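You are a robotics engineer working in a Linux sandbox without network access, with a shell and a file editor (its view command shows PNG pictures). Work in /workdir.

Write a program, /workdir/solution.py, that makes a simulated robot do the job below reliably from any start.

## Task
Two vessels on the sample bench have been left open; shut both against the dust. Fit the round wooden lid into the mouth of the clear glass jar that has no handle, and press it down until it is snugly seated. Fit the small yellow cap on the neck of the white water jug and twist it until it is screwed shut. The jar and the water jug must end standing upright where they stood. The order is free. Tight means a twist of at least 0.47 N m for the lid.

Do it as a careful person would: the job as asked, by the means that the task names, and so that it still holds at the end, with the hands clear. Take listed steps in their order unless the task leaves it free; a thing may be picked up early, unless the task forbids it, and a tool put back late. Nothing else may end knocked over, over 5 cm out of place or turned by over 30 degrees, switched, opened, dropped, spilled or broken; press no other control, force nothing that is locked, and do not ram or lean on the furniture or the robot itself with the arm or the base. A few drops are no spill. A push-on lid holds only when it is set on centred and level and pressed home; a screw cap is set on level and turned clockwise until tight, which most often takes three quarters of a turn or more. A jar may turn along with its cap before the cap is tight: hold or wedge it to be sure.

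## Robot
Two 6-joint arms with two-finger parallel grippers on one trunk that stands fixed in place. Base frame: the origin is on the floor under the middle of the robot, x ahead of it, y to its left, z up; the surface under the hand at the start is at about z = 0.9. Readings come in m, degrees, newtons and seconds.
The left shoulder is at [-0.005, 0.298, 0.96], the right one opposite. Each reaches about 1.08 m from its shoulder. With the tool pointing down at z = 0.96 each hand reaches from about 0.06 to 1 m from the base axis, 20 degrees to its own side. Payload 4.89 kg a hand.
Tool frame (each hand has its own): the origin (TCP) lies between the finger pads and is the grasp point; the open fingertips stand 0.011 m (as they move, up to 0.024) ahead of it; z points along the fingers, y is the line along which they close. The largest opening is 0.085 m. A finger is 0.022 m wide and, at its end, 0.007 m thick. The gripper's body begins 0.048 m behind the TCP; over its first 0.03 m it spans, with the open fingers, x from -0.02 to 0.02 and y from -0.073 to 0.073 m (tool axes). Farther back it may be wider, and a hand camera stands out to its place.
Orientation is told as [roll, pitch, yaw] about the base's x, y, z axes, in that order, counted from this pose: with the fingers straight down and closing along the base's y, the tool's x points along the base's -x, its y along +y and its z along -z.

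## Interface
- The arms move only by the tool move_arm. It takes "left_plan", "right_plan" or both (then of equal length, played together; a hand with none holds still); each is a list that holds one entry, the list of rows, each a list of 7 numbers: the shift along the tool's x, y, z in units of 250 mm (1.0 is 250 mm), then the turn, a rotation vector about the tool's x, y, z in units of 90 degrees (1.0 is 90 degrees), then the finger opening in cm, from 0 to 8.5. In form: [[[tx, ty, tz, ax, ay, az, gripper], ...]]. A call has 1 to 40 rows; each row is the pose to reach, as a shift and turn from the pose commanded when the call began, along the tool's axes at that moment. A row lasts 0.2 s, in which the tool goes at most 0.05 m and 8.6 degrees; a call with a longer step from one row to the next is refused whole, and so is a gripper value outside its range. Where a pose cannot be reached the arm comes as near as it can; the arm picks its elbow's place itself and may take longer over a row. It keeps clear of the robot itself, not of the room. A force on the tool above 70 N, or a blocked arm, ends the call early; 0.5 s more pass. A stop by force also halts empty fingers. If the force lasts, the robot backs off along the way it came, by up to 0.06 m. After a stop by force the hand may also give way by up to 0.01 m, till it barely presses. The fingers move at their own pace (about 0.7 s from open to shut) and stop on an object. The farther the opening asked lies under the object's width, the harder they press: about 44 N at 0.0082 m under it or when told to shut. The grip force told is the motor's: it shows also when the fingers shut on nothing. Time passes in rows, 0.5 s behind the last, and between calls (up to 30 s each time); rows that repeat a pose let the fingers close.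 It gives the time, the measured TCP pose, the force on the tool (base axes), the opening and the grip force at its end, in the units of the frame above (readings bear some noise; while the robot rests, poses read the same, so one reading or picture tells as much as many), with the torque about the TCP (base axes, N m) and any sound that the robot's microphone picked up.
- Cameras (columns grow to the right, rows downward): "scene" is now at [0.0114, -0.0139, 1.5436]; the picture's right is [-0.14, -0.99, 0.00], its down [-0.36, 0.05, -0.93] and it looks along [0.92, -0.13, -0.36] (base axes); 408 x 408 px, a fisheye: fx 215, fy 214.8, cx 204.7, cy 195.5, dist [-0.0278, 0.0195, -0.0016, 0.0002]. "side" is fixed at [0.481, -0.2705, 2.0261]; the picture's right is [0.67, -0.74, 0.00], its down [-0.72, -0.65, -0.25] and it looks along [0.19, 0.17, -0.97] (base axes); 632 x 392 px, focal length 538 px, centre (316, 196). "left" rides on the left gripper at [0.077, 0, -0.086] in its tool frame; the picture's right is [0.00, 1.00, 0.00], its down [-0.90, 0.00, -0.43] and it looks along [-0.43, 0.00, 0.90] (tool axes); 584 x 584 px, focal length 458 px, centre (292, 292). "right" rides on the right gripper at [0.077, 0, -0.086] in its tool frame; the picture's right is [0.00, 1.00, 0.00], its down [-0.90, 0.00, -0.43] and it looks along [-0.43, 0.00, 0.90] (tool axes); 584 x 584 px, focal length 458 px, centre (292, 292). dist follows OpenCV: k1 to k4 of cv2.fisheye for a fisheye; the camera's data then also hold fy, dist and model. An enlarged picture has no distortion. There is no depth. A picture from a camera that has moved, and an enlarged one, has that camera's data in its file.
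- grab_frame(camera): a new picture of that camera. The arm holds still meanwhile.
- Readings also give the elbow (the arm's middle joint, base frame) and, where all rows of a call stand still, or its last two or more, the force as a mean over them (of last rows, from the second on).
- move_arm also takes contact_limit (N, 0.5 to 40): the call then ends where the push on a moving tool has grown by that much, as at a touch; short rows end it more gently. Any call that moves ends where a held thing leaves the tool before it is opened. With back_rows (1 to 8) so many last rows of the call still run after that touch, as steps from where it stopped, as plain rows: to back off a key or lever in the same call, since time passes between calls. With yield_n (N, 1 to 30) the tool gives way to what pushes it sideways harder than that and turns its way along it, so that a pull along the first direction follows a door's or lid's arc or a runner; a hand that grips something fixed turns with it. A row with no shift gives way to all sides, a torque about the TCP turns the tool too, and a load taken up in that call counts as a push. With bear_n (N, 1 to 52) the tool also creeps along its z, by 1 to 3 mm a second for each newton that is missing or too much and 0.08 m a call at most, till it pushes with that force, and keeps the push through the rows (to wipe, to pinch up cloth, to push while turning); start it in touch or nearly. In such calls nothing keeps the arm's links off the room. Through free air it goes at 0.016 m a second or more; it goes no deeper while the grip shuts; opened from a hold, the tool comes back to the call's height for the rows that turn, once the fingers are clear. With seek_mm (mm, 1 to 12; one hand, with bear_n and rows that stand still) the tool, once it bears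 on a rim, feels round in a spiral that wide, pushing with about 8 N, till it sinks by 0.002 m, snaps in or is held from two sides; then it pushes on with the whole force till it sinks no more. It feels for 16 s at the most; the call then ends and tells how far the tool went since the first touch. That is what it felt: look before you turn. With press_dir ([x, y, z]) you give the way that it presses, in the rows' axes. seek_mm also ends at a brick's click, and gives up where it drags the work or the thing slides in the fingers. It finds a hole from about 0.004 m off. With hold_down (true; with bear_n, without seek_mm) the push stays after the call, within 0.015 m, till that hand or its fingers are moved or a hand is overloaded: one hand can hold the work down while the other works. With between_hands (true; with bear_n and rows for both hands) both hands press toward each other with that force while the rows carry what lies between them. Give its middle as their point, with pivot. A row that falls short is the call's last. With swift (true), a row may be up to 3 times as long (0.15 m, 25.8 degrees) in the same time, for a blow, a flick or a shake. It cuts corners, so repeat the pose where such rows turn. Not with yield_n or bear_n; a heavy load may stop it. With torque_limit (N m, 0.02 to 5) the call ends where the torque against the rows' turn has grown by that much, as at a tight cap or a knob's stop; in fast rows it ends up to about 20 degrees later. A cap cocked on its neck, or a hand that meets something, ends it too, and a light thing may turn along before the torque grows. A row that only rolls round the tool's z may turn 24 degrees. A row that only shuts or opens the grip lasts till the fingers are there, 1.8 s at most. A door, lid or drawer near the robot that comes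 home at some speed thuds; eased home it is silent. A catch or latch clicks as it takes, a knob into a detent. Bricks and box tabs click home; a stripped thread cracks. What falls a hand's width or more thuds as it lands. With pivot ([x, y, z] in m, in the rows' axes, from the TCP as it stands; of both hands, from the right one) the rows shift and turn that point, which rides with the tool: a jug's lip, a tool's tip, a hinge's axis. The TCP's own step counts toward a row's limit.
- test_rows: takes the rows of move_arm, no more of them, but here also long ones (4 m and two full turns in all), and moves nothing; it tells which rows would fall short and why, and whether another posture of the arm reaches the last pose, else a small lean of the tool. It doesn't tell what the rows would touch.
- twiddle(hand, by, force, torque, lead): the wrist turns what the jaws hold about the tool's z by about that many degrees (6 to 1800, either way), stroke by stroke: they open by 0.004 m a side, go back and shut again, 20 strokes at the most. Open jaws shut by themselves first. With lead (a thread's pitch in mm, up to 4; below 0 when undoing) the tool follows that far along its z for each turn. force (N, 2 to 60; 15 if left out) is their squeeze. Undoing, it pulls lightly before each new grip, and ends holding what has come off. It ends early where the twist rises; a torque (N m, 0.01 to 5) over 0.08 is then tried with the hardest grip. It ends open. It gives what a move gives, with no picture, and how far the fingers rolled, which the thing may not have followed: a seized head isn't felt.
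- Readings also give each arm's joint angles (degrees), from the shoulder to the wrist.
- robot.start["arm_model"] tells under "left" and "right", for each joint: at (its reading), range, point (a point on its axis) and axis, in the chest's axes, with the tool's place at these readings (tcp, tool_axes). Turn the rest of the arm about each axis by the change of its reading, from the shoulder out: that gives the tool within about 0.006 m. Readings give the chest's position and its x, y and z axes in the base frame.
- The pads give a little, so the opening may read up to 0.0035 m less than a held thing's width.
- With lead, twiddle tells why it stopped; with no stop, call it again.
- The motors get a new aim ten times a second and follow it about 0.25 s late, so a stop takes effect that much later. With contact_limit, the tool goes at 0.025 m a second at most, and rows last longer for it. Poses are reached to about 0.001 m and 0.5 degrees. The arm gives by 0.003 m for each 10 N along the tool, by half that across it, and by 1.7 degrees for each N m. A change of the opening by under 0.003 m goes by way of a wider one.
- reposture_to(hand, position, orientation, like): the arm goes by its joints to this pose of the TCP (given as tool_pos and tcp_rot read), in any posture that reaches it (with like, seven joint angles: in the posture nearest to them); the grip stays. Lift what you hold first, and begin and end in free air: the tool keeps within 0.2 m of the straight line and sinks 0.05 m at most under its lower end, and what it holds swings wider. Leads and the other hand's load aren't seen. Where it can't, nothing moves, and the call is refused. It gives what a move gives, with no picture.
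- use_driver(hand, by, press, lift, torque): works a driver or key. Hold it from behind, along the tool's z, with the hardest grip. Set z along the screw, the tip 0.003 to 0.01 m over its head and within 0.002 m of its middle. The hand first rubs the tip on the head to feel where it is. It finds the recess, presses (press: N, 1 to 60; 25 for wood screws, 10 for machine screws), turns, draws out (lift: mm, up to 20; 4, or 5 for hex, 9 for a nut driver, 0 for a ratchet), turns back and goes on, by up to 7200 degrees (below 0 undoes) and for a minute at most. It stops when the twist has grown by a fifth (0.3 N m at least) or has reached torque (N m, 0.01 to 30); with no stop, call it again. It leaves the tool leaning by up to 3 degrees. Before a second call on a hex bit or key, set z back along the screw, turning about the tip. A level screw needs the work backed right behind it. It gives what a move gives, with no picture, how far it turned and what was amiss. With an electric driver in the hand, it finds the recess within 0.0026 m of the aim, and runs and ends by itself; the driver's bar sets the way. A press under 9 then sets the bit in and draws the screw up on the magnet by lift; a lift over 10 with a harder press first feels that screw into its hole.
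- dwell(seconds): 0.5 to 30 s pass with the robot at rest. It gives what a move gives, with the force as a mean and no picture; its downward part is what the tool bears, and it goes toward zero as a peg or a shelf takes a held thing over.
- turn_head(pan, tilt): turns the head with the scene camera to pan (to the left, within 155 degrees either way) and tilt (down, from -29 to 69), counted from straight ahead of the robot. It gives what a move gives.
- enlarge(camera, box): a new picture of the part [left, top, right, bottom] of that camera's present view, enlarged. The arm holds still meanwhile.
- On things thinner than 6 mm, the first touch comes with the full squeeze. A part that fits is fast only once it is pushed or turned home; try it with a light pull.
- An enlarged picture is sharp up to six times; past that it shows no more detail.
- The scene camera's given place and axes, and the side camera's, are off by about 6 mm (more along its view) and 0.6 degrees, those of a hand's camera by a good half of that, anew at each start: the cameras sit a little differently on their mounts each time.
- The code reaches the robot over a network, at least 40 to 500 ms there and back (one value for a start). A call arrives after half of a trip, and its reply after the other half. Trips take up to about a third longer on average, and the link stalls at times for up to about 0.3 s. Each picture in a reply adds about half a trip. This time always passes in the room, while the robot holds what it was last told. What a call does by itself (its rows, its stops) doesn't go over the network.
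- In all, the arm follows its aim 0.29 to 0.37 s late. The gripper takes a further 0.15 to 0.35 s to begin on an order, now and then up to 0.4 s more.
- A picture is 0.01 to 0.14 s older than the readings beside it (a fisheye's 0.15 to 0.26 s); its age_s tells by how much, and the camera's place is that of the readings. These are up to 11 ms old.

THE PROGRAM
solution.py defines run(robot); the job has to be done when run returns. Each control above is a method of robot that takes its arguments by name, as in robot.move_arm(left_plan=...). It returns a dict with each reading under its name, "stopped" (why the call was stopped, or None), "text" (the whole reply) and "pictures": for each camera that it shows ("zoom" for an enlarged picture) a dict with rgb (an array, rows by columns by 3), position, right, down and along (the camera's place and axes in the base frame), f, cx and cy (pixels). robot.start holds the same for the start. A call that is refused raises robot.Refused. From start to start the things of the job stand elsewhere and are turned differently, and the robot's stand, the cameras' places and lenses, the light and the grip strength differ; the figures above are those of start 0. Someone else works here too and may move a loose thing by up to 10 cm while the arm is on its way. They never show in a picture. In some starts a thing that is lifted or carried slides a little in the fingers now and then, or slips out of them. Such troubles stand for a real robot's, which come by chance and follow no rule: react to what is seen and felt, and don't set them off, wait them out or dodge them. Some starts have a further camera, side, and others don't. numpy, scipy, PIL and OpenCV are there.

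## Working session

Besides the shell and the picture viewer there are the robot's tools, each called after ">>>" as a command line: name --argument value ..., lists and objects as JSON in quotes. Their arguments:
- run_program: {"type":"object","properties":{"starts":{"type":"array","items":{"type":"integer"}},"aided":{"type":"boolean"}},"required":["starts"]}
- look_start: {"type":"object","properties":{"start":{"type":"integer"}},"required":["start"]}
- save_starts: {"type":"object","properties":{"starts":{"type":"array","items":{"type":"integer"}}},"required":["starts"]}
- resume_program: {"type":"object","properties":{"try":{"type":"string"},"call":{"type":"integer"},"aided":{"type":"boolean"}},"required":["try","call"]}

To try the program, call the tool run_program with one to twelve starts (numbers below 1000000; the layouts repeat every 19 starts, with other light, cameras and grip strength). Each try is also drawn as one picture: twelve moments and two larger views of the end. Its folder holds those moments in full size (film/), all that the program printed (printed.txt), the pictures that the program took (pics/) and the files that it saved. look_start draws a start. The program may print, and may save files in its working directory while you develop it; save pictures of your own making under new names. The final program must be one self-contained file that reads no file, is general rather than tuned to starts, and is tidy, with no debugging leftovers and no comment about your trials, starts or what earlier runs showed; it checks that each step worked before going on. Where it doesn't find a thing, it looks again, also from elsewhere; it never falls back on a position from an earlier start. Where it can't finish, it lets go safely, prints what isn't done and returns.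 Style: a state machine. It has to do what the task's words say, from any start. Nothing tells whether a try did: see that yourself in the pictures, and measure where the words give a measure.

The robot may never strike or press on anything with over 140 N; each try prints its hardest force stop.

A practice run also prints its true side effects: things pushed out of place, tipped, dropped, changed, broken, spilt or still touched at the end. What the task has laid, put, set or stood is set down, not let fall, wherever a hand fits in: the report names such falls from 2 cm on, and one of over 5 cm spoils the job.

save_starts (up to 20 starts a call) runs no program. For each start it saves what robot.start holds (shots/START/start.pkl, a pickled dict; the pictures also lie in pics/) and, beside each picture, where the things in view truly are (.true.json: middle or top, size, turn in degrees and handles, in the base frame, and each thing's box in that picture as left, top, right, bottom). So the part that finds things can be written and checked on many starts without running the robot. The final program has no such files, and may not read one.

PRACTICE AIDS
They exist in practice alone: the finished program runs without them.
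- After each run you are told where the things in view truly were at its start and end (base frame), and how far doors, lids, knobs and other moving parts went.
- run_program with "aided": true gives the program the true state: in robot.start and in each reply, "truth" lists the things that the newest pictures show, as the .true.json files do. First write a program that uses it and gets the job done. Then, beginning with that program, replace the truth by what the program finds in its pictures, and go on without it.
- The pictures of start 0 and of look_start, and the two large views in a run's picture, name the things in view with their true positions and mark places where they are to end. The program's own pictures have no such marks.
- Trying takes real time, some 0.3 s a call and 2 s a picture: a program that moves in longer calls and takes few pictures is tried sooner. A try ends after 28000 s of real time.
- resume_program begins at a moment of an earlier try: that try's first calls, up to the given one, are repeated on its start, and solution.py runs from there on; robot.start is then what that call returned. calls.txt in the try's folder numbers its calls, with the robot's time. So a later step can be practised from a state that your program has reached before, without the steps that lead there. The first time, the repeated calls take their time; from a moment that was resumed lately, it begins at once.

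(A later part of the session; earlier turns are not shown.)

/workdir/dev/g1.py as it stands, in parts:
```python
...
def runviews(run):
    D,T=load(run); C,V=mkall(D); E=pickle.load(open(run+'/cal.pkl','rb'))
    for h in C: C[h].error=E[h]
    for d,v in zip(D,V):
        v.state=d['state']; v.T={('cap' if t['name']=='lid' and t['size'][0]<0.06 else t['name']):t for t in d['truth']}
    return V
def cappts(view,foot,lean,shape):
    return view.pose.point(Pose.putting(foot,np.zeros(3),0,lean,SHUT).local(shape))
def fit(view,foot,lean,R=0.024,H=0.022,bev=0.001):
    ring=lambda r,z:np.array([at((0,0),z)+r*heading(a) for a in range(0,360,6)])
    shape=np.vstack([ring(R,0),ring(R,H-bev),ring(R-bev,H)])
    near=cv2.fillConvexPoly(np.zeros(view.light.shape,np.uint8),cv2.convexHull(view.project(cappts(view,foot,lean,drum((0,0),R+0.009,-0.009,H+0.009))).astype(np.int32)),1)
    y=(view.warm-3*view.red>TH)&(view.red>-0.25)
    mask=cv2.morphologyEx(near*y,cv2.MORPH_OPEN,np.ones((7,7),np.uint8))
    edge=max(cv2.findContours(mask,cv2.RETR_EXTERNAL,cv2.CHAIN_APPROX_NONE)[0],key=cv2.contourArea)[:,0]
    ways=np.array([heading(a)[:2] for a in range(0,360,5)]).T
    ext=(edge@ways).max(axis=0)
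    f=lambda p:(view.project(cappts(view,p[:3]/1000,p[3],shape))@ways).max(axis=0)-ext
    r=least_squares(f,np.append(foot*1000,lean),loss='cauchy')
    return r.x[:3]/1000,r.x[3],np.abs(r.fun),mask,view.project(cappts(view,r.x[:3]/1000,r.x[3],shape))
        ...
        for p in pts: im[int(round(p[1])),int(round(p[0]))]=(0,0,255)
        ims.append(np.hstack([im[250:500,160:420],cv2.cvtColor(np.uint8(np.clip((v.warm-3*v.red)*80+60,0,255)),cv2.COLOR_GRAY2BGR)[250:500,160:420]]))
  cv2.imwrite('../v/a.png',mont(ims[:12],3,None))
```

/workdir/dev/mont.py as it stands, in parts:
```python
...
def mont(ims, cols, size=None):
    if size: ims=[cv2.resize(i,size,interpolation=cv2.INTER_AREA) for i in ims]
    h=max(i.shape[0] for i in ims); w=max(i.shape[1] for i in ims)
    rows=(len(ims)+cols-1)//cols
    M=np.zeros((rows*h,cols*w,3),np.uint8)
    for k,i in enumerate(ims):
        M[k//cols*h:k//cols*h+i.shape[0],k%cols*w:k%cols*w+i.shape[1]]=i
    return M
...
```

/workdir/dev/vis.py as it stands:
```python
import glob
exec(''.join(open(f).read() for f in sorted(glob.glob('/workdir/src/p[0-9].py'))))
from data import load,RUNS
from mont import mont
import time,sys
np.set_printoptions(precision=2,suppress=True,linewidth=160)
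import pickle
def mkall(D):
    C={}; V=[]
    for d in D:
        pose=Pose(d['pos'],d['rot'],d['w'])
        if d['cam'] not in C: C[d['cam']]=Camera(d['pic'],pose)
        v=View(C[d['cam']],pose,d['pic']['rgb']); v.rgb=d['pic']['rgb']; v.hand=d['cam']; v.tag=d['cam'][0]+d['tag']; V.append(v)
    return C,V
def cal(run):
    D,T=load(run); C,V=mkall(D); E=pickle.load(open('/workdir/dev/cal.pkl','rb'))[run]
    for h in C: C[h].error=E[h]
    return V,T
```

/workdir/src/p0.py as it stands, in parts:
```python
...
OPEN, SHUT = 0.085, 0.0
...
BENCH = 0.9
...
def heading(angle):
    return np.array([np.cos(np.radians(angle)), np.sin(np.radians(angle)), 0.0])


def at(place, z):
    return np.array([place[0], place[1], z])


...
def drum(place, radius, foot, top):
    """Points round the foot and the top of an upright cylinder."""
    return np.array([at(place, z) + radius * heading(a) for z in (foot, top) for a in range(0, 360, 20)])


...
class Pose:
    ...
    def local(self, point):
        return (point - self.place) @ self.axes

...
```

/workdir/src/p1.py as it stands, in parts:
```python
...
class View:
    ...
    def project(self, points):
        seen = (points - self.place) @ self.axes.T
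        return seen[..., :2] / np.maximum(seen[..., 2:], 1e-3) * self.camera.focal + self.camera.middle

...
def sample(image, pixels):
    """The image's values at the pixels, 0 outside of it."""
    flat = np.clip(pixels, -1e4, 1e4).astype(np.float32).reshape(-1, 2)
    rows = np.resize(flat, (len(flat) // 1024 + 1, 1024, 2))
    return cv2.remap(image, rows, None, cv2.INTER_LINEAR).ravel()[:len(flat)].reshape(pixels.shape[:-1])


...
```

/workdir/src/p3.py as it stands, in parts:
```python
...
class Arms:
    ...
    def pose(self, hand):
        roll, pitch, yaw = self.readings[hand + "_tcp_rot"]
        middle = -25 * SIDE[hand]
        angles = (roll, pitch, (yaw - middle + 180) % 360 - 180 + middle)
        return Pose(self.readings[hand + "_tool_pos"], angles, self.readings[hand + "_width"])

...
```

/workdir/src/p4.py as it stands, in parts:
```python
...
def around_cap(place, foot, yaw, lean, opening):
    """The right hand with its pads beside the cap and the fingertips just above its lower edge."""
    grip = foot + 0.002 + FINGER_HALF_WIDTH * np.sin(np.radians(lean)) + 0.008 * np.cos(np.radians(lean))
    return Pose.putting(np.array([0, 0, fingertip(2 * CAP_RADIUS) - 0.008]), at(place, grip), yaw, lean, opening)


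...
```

View /workdir/v/a.png

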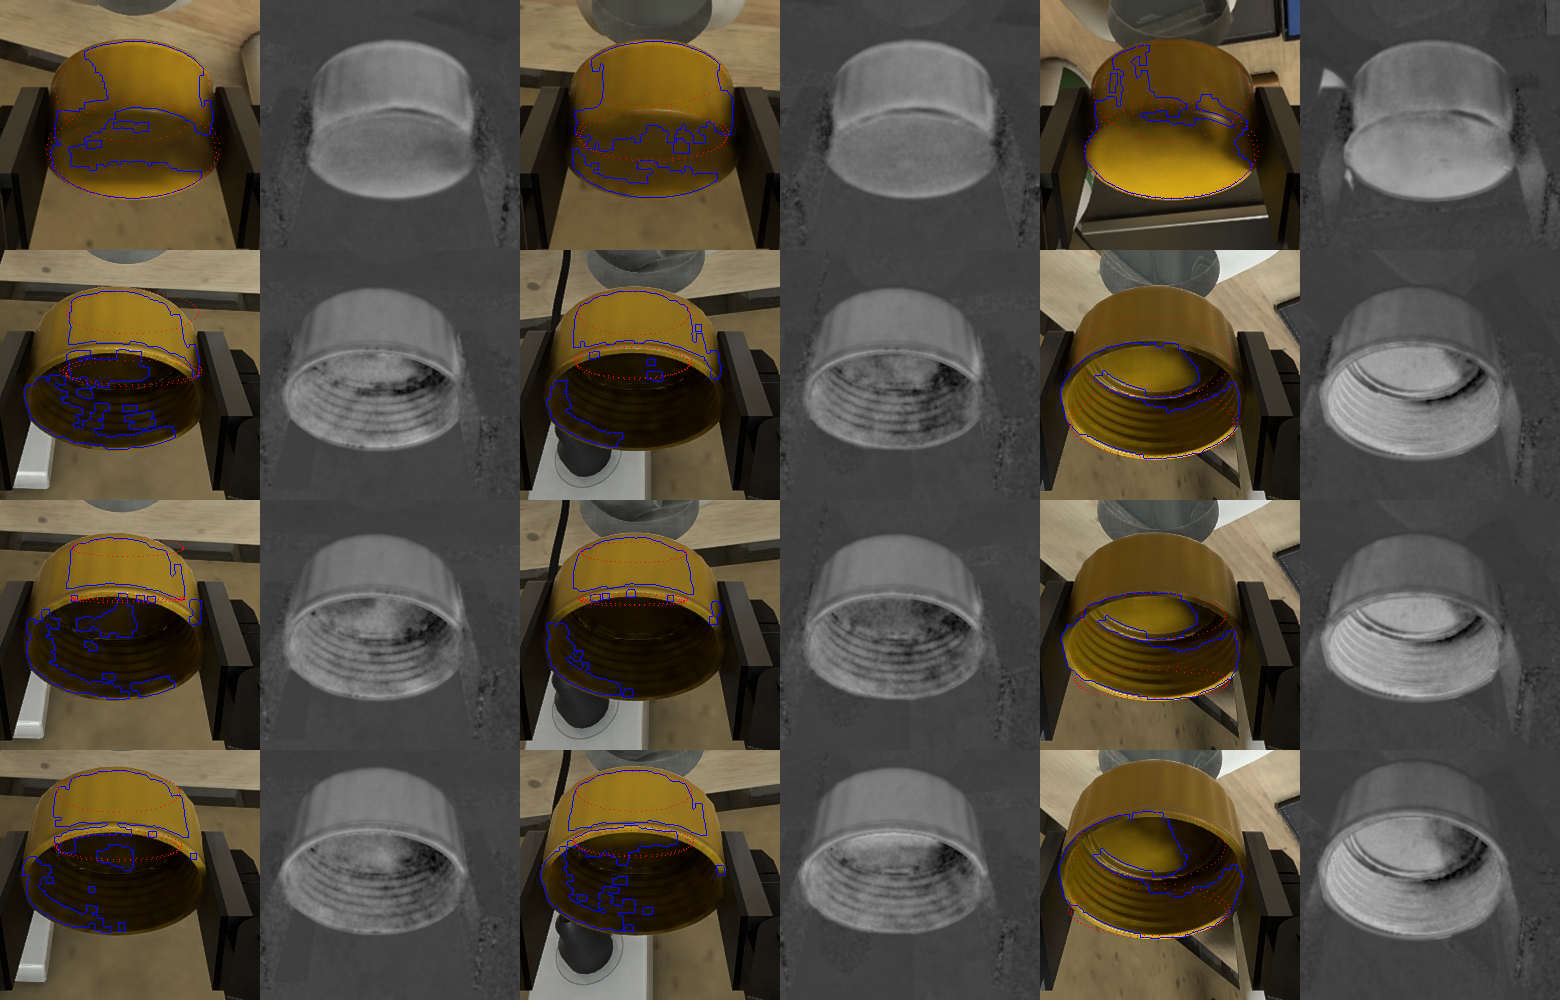

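```bash
cd /workdir/dev; sed -i 's/y=(view.warm-3\*view.red>TH)&(view.red>-0.25)/y=(view.warm-view.red>TH)\&(view.red>-0.25)/; s/(v.warm-3\*v.red)\*80+60/(v.warm-v.red)*80+60/; s/^TH=0.6/TH=0.75/' g1.py; python3 g1.py
```

```text
r153 foot [-1.6  -0.41 34.55] lean 18.1 tilt true 0 centre err (tool) [-4.63 -0.86  7.34] res 0.6 9.8
r155 foot [-1.66 -0.48 34.7 ] lean 18.2 tilt true 0 centre err (tool) [-4.26 -0.34  8.21] res 0.6 7.8
r157 foot [-1.25 -0.8  33.89] lean 18.5 tilt true 0 centre err (tool) [-3.24 -0.15  7.58] res 0.5 5.6
r97 foot [-1.17 -1.67 29.6 ] lean 18.8 tilt true 177 centre err (tool) [-4.92 -1.35  3.69] res 1.0 9.5
r99 foot [ 0.47  2.1  47.99] lean 45.9 tilt true 177 centre err (tool) [-7.84  1.98 26.41] res 1.3 19.6
r101 foot [-0.65 -1.65 26.26] lean 16.7 tilt true 172 centre err (tool) [-4.33 -1.18  3.57] res 1.1 34.6
r139 foot [-0.53 -1.63 29.47] lean 17.1 tilt true 176 centre err (tool) [-4.52 -2.15  5.83] res 0.7 7.3
r141 foot [-0.91 -1.68 29.97] lean 16.6 tilt true 176 centre err (tool) [-5.37 -1.19  5.87] res 0.8 7.2
r143 foot [ 0.02 -1.6  27.62] lean 19.9 tilt true 176 centre err (tool) [-4.97 -1.24  2.62] res 1.4 21.8
r181 foot [ 5.11 -1.74 29.49] lean 19.5 tilt true 178 centre err (tool) [-5.4  -1.29  4.47] res 0.8 9.6
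r183 foot [ 6.   -1.74 28.35] lean 20.9 tilt true 179 centre err (tool) [-4.11 -1.25  3.72] res 0.9 9.4
r185 foot [-5.43 -2.91 35.73] lean 31.9 tilt true 172 centre err (tool) [-18.65  -2.53  12.05] res 2.9 18.5
r223 foot [-0.43 -1.61 29.7 ] lean 18.7 tilt true 177 centre err (tool) [-4.72 -1.95  4.96] res 0.8 9.2
r225 foot [-0.5  -1.71 29.84] lean 18.7 tilt true 177 centre err (tool) [-5.12 -1.36  5.65] res 1.0 8.5
r227 foot [ 4.93 -0.52 21.85] lean 16.2 tilt true 172 centre err (tool) [ 0.58 -0.34 -1.87] res 2.8 57.4
```

View /workdir/v/a.png

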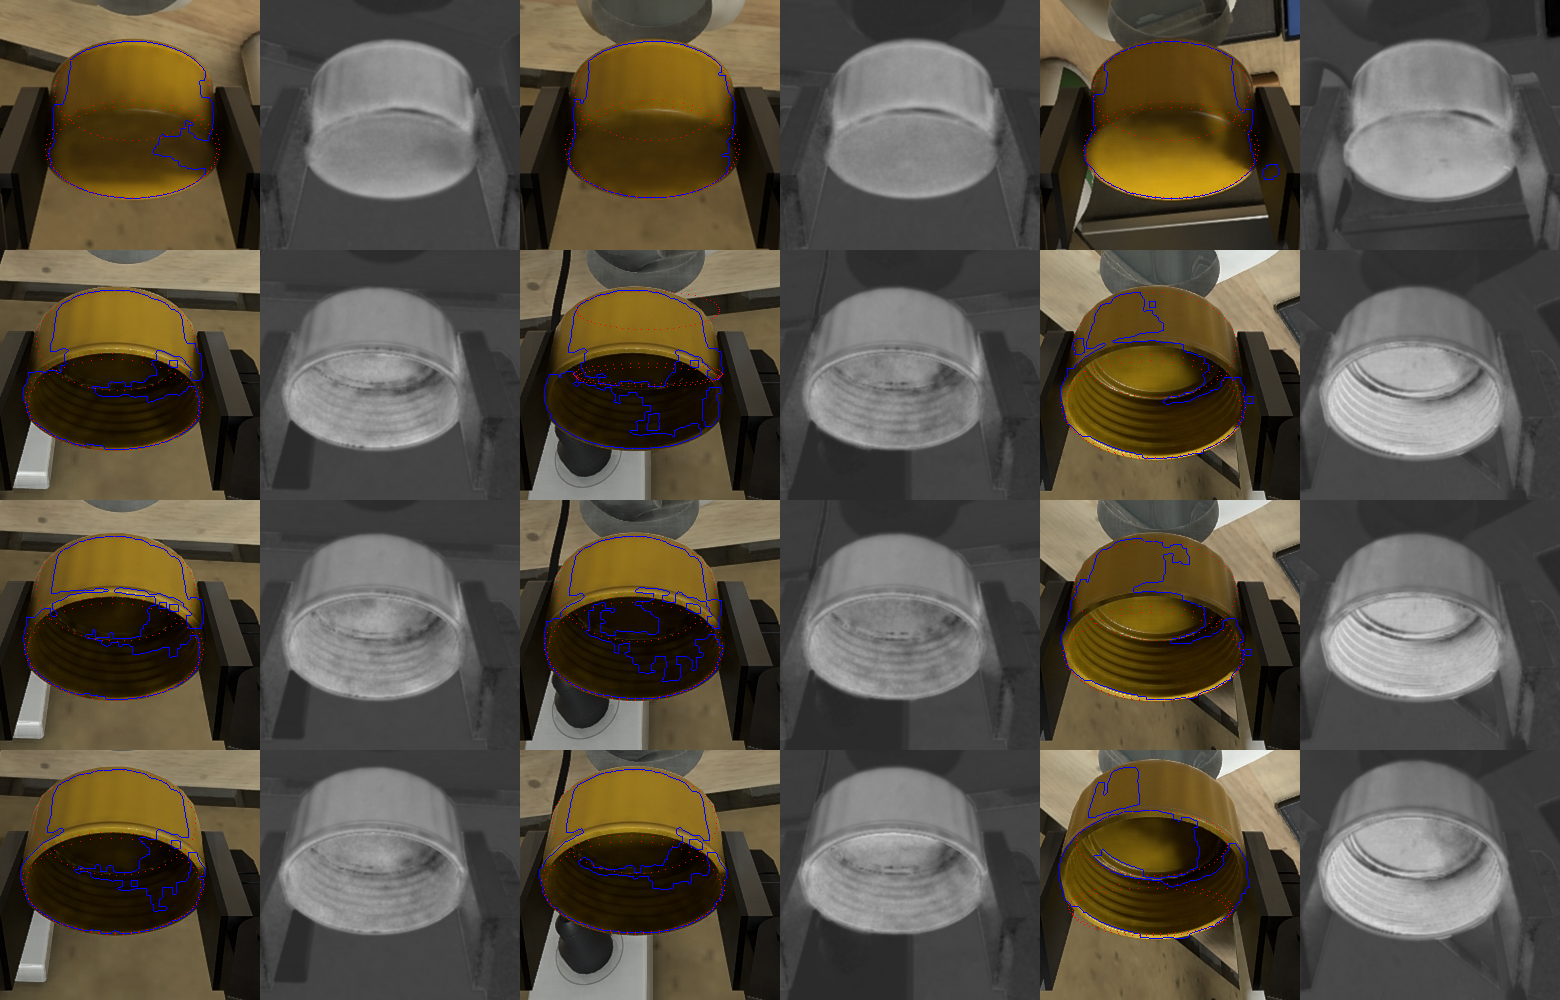

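```bash
cd /workdir/dev; python3 - <<'E'
from g1 import *
for run in ('../runs/017_start2','../runs/017_start0'):
    for v in runviews(run):
        if v.state not in('hover_cap','grasp_cap'): continue
        c=np.array(v.T['cap']['centre']); d=c-v.pose.place; h=heading(v.pose.angles[2])
        print(v.tag,v.state,'rel: along heading %.1f  up %.1f'%(d@h*1000,d[2]*1000),'lean %.1f'%-v.pose.angles[1],'tilt',v.T['cap']['tilt'],'w',v.pose.opening,{k:x for k,x in v.T['cap'].items() if k not in('name','centre','size','box','tilt')} if v.tag in('r97','r101') else '')
p=around_cap((0,0),BENCH,0,20,SHUT); print((at((0,0),0.911)-p.place)*1000)
E
awk '/== reach_for_cap/{f=1} f' ../runs/017_start0/log.txt | grep -v "look\|search" | cut -c1-210 | sed -n '1,16p;44,62p'
```

```text
r147 grasp_cap rel: along heading 4.5  up -63.9 lean 19.9 tilt 0 w 0.0645 
r153 hover_cap rel: along heading 6.1  up -15.6 lean 20.1 tilt 0 w 0.0472 
r155 hover_cap rel: along heading 6.2  up -14.8 lean 19.9 tilt 0 w 0.0472 
r157 hover_cap rel: along heading 6.9  up -14.4 lean 20.1 tilt 0 w 0.0472 
r62 grasp_cap rel: along heading 3.9  up -68.0 lean 20.0 tilt 0 w 0.0645 
r91 grasp_cap rel: along heading 3.9  up -66.4 lean 19.9 tilt 180 w 0.0646 
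r97 hover_cap rel: along heading 5.2  up -14.6 lean 20.3 tilt 177 w 0.0464 {'yaw': -151.0, 'foot_top_z': [1.141, 1.166]}
r99 hover_cap rel: along heading 4.5  up -13.2 lean 20.3 tilt 177 w 0.0464 
r101 hover_cap rel: along heading 3.7  up -11.6 lean 20.0 tilt 172 w 0.0468 {'yaw': -95.0, 'foot_top_z': [1.116, 1.147]}
r133 grasp_cap rel: along heading 0.8  up -64.2 lean 20.2 tilt 180 w 0.0644 
r139 hover_cap rel: along heading 3.7  up -12.6 lean 19.9 tilt 176 w 0.0464 
r141 hover_cap rel: along heading 3.4  up -13.2 lean 19.9 tilt 176 w 0.0464 
r143 hover_cap rel: along heading 3.8  up -14.2 lean 20.0 tilt 176 w 0.0464 
r175 grasp_cap rel: along heading 6.1  up -63.5 lean 20.2 tilt 180 w 0.0644 
r181 hover_cap rel: along heading -1.4  up -16.1 lean 19.9 tilt 178 w 0.0463 
r183 hover_cap rel: along heading -0.9  up -15.6 lean 19.9 tilt 179 w 0.0463 
r185 hover_cap rel: along heading -2.1  up -16.0 lean 19.9 tilt 172 w 0.0463 
r217 grasp_cap rel: along heading 1.8  up -64.4 lean 20.0 tilt 180 w 0.0645 
r223 hover_cap rel: along heading 4.2  up -13.7 lean 20.2 tilt 177 w 0.0462 
r225 hover_cap rel: along heading 3.7  up -13.3 lean 20.2 tilt 177 w 0.0462 
r227 hover_cap rel: along heading 3.3  up -12.8 lean 20.1 tilt 172 w 0.0466 
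[  4.72   0.   -15.25]
== reach_for_cap #56
  #57 t108 L [0.3597, 0.3587, 1.241] [-0.2, -0.1, 0.0] F[-0.4, 0.3, -0.6] T[0.0, 0.01, -0.01] w0.0848 g0.0 
  #58 t110 R [0.5451, -0.1984, 1.193] [-0.3, 10.5, 24.4] F[0.2, -0.9, -0.1] T[-0.01, 0.0, -0.03] w0.0853 g0.0 
   spot cap moved 0.3 err [-0.2 -0.9]
== grasp_cap #59
  #60 t112 R [0.536, -0.2014, 1.1701] [-0.1, -20.0, 20.0] F[0.3, 0.2, 0.0] T[0.02, 0.01, 0.01] w0.0645 g0.1 
  #61 t121 R [0.5359, -0.2, 0.979] [-0.1, -20.0, 20.0] F[-0.1, -0.3, 0.0] T[-0.01, 0.02, -0.01] w0.0645 g0.0 
   spot cap moved 0.7 err [-0.8 -1.3]
  #63 t123 R [0.5346, -0.2023, 0.9527] [-0.1, -20.1, 20.0] F[0.7, 0.1, -0.1] T[0.02, 0.0, -0.03] w0.0645 g0.0 
  #64 t125 R [0.5353, -0.2035, 0.926] [-0.1, -20.1, 20.0] F[0.3, -1.3, -0.1] T[-0.04, 0.0, -0.03] w0.0645 g0.1 
  #65 t127 R [0.5353, -0.2035, 0.9259] [-0.1, -20.1, 20.0] F[0.4, 1.0, -0.3] T[-0.01, -0.01, 0.01] w0.0477 g43.7 
  #66 t130 R [0.5376, -0.2024, 1.1706] [0.0, -19.8, 19.9] F[1.1, 0.2, -0.5] T[-0.01, -0.01, 0.0] w0.0 g31.8 ['heard: thud', 'stopped in row 9 (right hand): the held thing left the tool; the commanded pose is no
   #66 heard: thud
   #66 stopped in row 9 (right hand): the held thing left the tool; the commanded pose is now the measured one
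== hover_cap #66
  #67 t134 R [0.8473, -0.3576, 1.1698] [-0.1, -19.9, 4.0] F[0.2, -0.4, 0.5] T[0.01, 0.0, 0.01] w0.0 g31.7 
  #98 t199 R [0.8456, -0.3593, 1.1482] [0.1, -20.3, -10.9] F[-0.7, -0.7, -0.1] T[-0.01, -0.02, 0.01] w0.0464 g43.4 
   spot jug moved 0.6 err [-0.5 -1.3]
  #100 t202 R [0.8487, -0.3659, 1.1436] [0.0, -20.0, 58.8] F[-0.3, 1.0, 0.7] T[-0.01, 0.03, 0.02] w0.0468 g43.4 
   spot jug moved 1.2 err [ 0.7 -1.2]
== set_cap #101
  #102 t203 R [0.8508, -0.3663, 1.1308] [0.1, -20.1, 58.7] F[-0.5, -0.1, 0.6] T[0.0, -0.02, -0.01] w0.0468 g43.4 
  #103 t205 R [0.8496, -0.365, 1.1236] [0.0, -20.0, 58.7] F[-0.1, -0.1, 0.5] T[-0.02, 0.03, 0.02] w0.0468 g43.8 ['stopped in row 8 (right hand): the force on the tool changed by as much as was asked; the comman

TROUBLE the cap did not go over the jug's neck
== let_go #103
  #104 t207 R [0.8488, -0.366, 1.1486] [0.1, -20.0, 58.7] F[0.0, 0.5, -0.4] T[0.02, 0.04, 0.03] w0.0468 g43.3 
  #105 t212 R [0.6346, -0.2577, 1.1498] [-0.1, -19.9, 36.3] F[0.7, -0.5, 1.1] T[0.01, -0.03, 0.04] w0.0468 g44.3 
  #106 t216 R [0.4835, -0.1846, 1.1526] [0.2, -20.1, 20.4] F[0.2, 0.1, 0.2] T[0.01, -0.03, 0.0] w0.0468 g43.6 
  #107 t225 R [0.4828, -0.1805, 0.9369] [0.2, -20.0, 19.9] F[-0.9, 0.5, -0.1] T[-0.02, -0.03, 0.01] w0.0468 g43.8 
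  #108 t228 R [0.4825, -0.1819, 0.9265] [-0.3, -19.8, 20.1] F[0.0, 0.4, 0.2] T[-0.04, 0.03, -0.02] w0.0468 g43.4 
  #109 t229 R [0.4826, -0.182, 0.9264] [-0.3, -19.8, 20.1] F[-0.6, -0.7, -0.8] T[0.02, 0.01, 0.0] w0.0706 g0.1 
  #110 t232 R [0.4832, -0.1835, 1.1701] [-0.3, -19.8, 20.1] F[-0.6, 0.7, 0.0] T[0.04, 0.01, 0.03] w0.0706 g0.1 
== survey #110
  #111 t234 L [0.4166, 0.138, 1.2687] [0.2, -8.0, -0.2] F[-0.2, 0.0, -0.4] T[0.02, 0.02, -0.01] w0.0848 g0.1 R [0.5411, -0.2202, 1.2807] [0.2, -13.9, -0.1] F[0.0, -0.2, -0.4] T[0.02, -0.02, -0.01] w0.0853 g0.1 
```

```bash
cd /workdir/dev; cat > g2.py <<'E'
from g1 import *
def fit2(view,foot,lean,R=0.023,H=0.022):
    shape=drum((0,0),R,0,H)
    shape=np.array([at((0,0),z)+R*heading(a) for z in (0,H) for a in range(0,360,6)])
    ways=np.array([heading(a)[:2] for a in range(0,360,5)])
    seen=lambda p:view.project(cappts(view,p[:3]/1000,p[3],shape))
    guess=np.append(foot*1000,lean); mid=(seen(guess).max(0)+seen(guess).min(0))/2
    radii=((seen(guess)-mid)@ways.T).max(0)[:,None]+np.arange(-30,30)
    px=mid+radii[...,None]*ways[:,None]
    ch=sample(np.clip(view.warm-view.red,0,1.0),px)
    fall=-ndimage.gaussian_filter1d(ch,1.5,axis=1,order=1)
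    edge=px[np.arange(len(ways)),fall.argmax(1)]
    f=lambda p:np.append((edge@ways.T-(seen(p)@ways.T).max(0)).max(1),(p-guess)/(3,3,3,5))
    r=least_squares(f,guess,loss='cauchy',f_scale=1.5)
    return r.x[:3]/1000,r.x[3],np.abs(r.fun[:-4]),edge,seen(r.x)
def rough(view,foot,lean):
    disc=np.array([at((0,0),0.022)+r*heading(a) for r in np.arange(0.008,0.0205,0.0005) for a in range(0,360,5)])
    L=view.light-view.warm*0+ (view.warm+view.red)/3
    d=cv2.GaussianBlur(L,(0,0),1.2)-cv2.GaussianBlur(L,(0,0),3)
    return np.percentile(abs(sample(d,view.project(cappts(view,foot,lean,disc)))),(50,75,90))
if __name__=='__main__':
  ims=[]
  for run in ('../runs/017_start2','../runs/017_start0'):
    for v in runviews(run):
        if v.state!='hover_cap': continue
        c=np.array(v.T['cap']['centre']); 
        foot,lean,res,edge,pts=fit2(v,np.array([0.0045,0,0.0265]),20)
        cen=cappts(v,foot,lean,np.array([[0,0,0.011]]))[0]
        print(v.tag,'foot',foot*1000,'lean %.1f'%lean,'tilt true',v.T['cap']['tilt'],'centre err (tool)',(v.pose.local(cen)-v.pose.local(c))*1000,'res %.1f %.2f'%(np.median(res),(res<2).mean()),rough(v,foot,lean)*100)
        im=v.rgb[...,::-1].copy()
        for p in pts: im[int(round(p[1])),int(round(p[0]))]=(0,0,255)
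        for p in edge: cv2.circle(im,tuple(np.round(p).astype(int)),1,(255,0,0),-1)
        ims.append(im[250:500,160:420])
  cv2.imwrite('../v/a.png',mont(ims,5,None))
E
python3 g2.py
```

```text
r153 foot [ 1.05 -0.47 31.52] lean 18.5 tilt true 0 centre err (tool) [-2.06 -0.93  4.34] res 0.5 0.79 [0.79 1.53 2.26]
r155 foot [ 1.13 -0.47 31.55] lean 18.7 tilt true 0 centre err (tool) [-1.58 -0.32  5.1 ] res 0.5 0.81 [0.53 0.93 1.46]
r157 foot [ 0.75 -0.71 31.29] lean 17.0 tilt true 0 centre err (tool) [-0.95 -0.06  4.89] res 0.8 0.79 [0.53 1.3  2.59]
r97 foot [ 1.55 -1.35 26.8 ] lean 18.3 tilt true 177 centre err (tool) [-2.11 -1.03  0.87] res 0.6 0.76 [ 4.21  7.21 10.42]
r99 foot [ 1.68 -1.41 26.82] lean 18.9 tilt true 177 centre err (tool) [-2.29 -1.53  2.49] res 0.6 0.76 [3.22 5.93 8.86]
r101 foot [ 2.07 -1.49 23.6 ] lean 14.5 tilt true 172 centre err (tool) [-1.19 -1.02  0.79] res 0.6 0.74 [ 3.57  8.25 13.1 ]
r139 foot [ 2.71 -1.48 26.07] lean 17.6 tilt true 176 centre err (tool) [-1.37 -2.    2.46] res 0.6 0.74 [3.48 6.55 9.37]
r141 foot [ 2.82 -1.44 26.05] lean 17.9 tilt true 176 centre err (tool) [-1.9  -0.95  2.02] res 0.6 0.74 [3.43 5.95 8.41]
r143 foot [ 3.24 -1.53 24.95] lean 17.5 tilt true 176 centre err (tool) [-1.31 -1.16 -0.2 ] res 0.8 0.69 [ 4.22  9.09 13.79]
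r181 foot [ 7.8  -1.36 26.48] lean 19.5 tilt true 178 centre err (tool) [-2.7  -0.91  1.46] res 0.5 0.78 [3.02 5.25 7.62]
r183 foot [ 7.83 -1.32 26.5 ] lean 19.8 tilt true 179 centre err (tool) [-2.08 -0.83  1.8 ] res 0.6 0.82 [2.94 5.04 7.46]
r185 foot [ 8.76 -1.47 24.73] lean 13.9 tilt true 172 centre err (tool) [-1.27 -1.1  -0.29] res 0.7 0.75 [ 2.95  7.17 11.67]
r223 foot [ 2.42 -1.38 26.68] lean 18.5 tilt true 177 centre err (tool) [-1.84 -1.72  1.94] res 0.7 0.74 [3.9  6.55 9.37]
r225 foot [ 2.63 -1.42 26.58] lean 19.3 tilt true 177 centre err (tool) [-2.09 -1.07  2.43] res 0.7 0.74 [3.27 5.75 8.34]
r227 foot [ 2.79 -1.42 23.86] lean 13.6 tilt true 172 centre err (tool) [-1.08 -1.24  0.01] res 0.8 0.72 [ 3.45  8.21 12.47]
```

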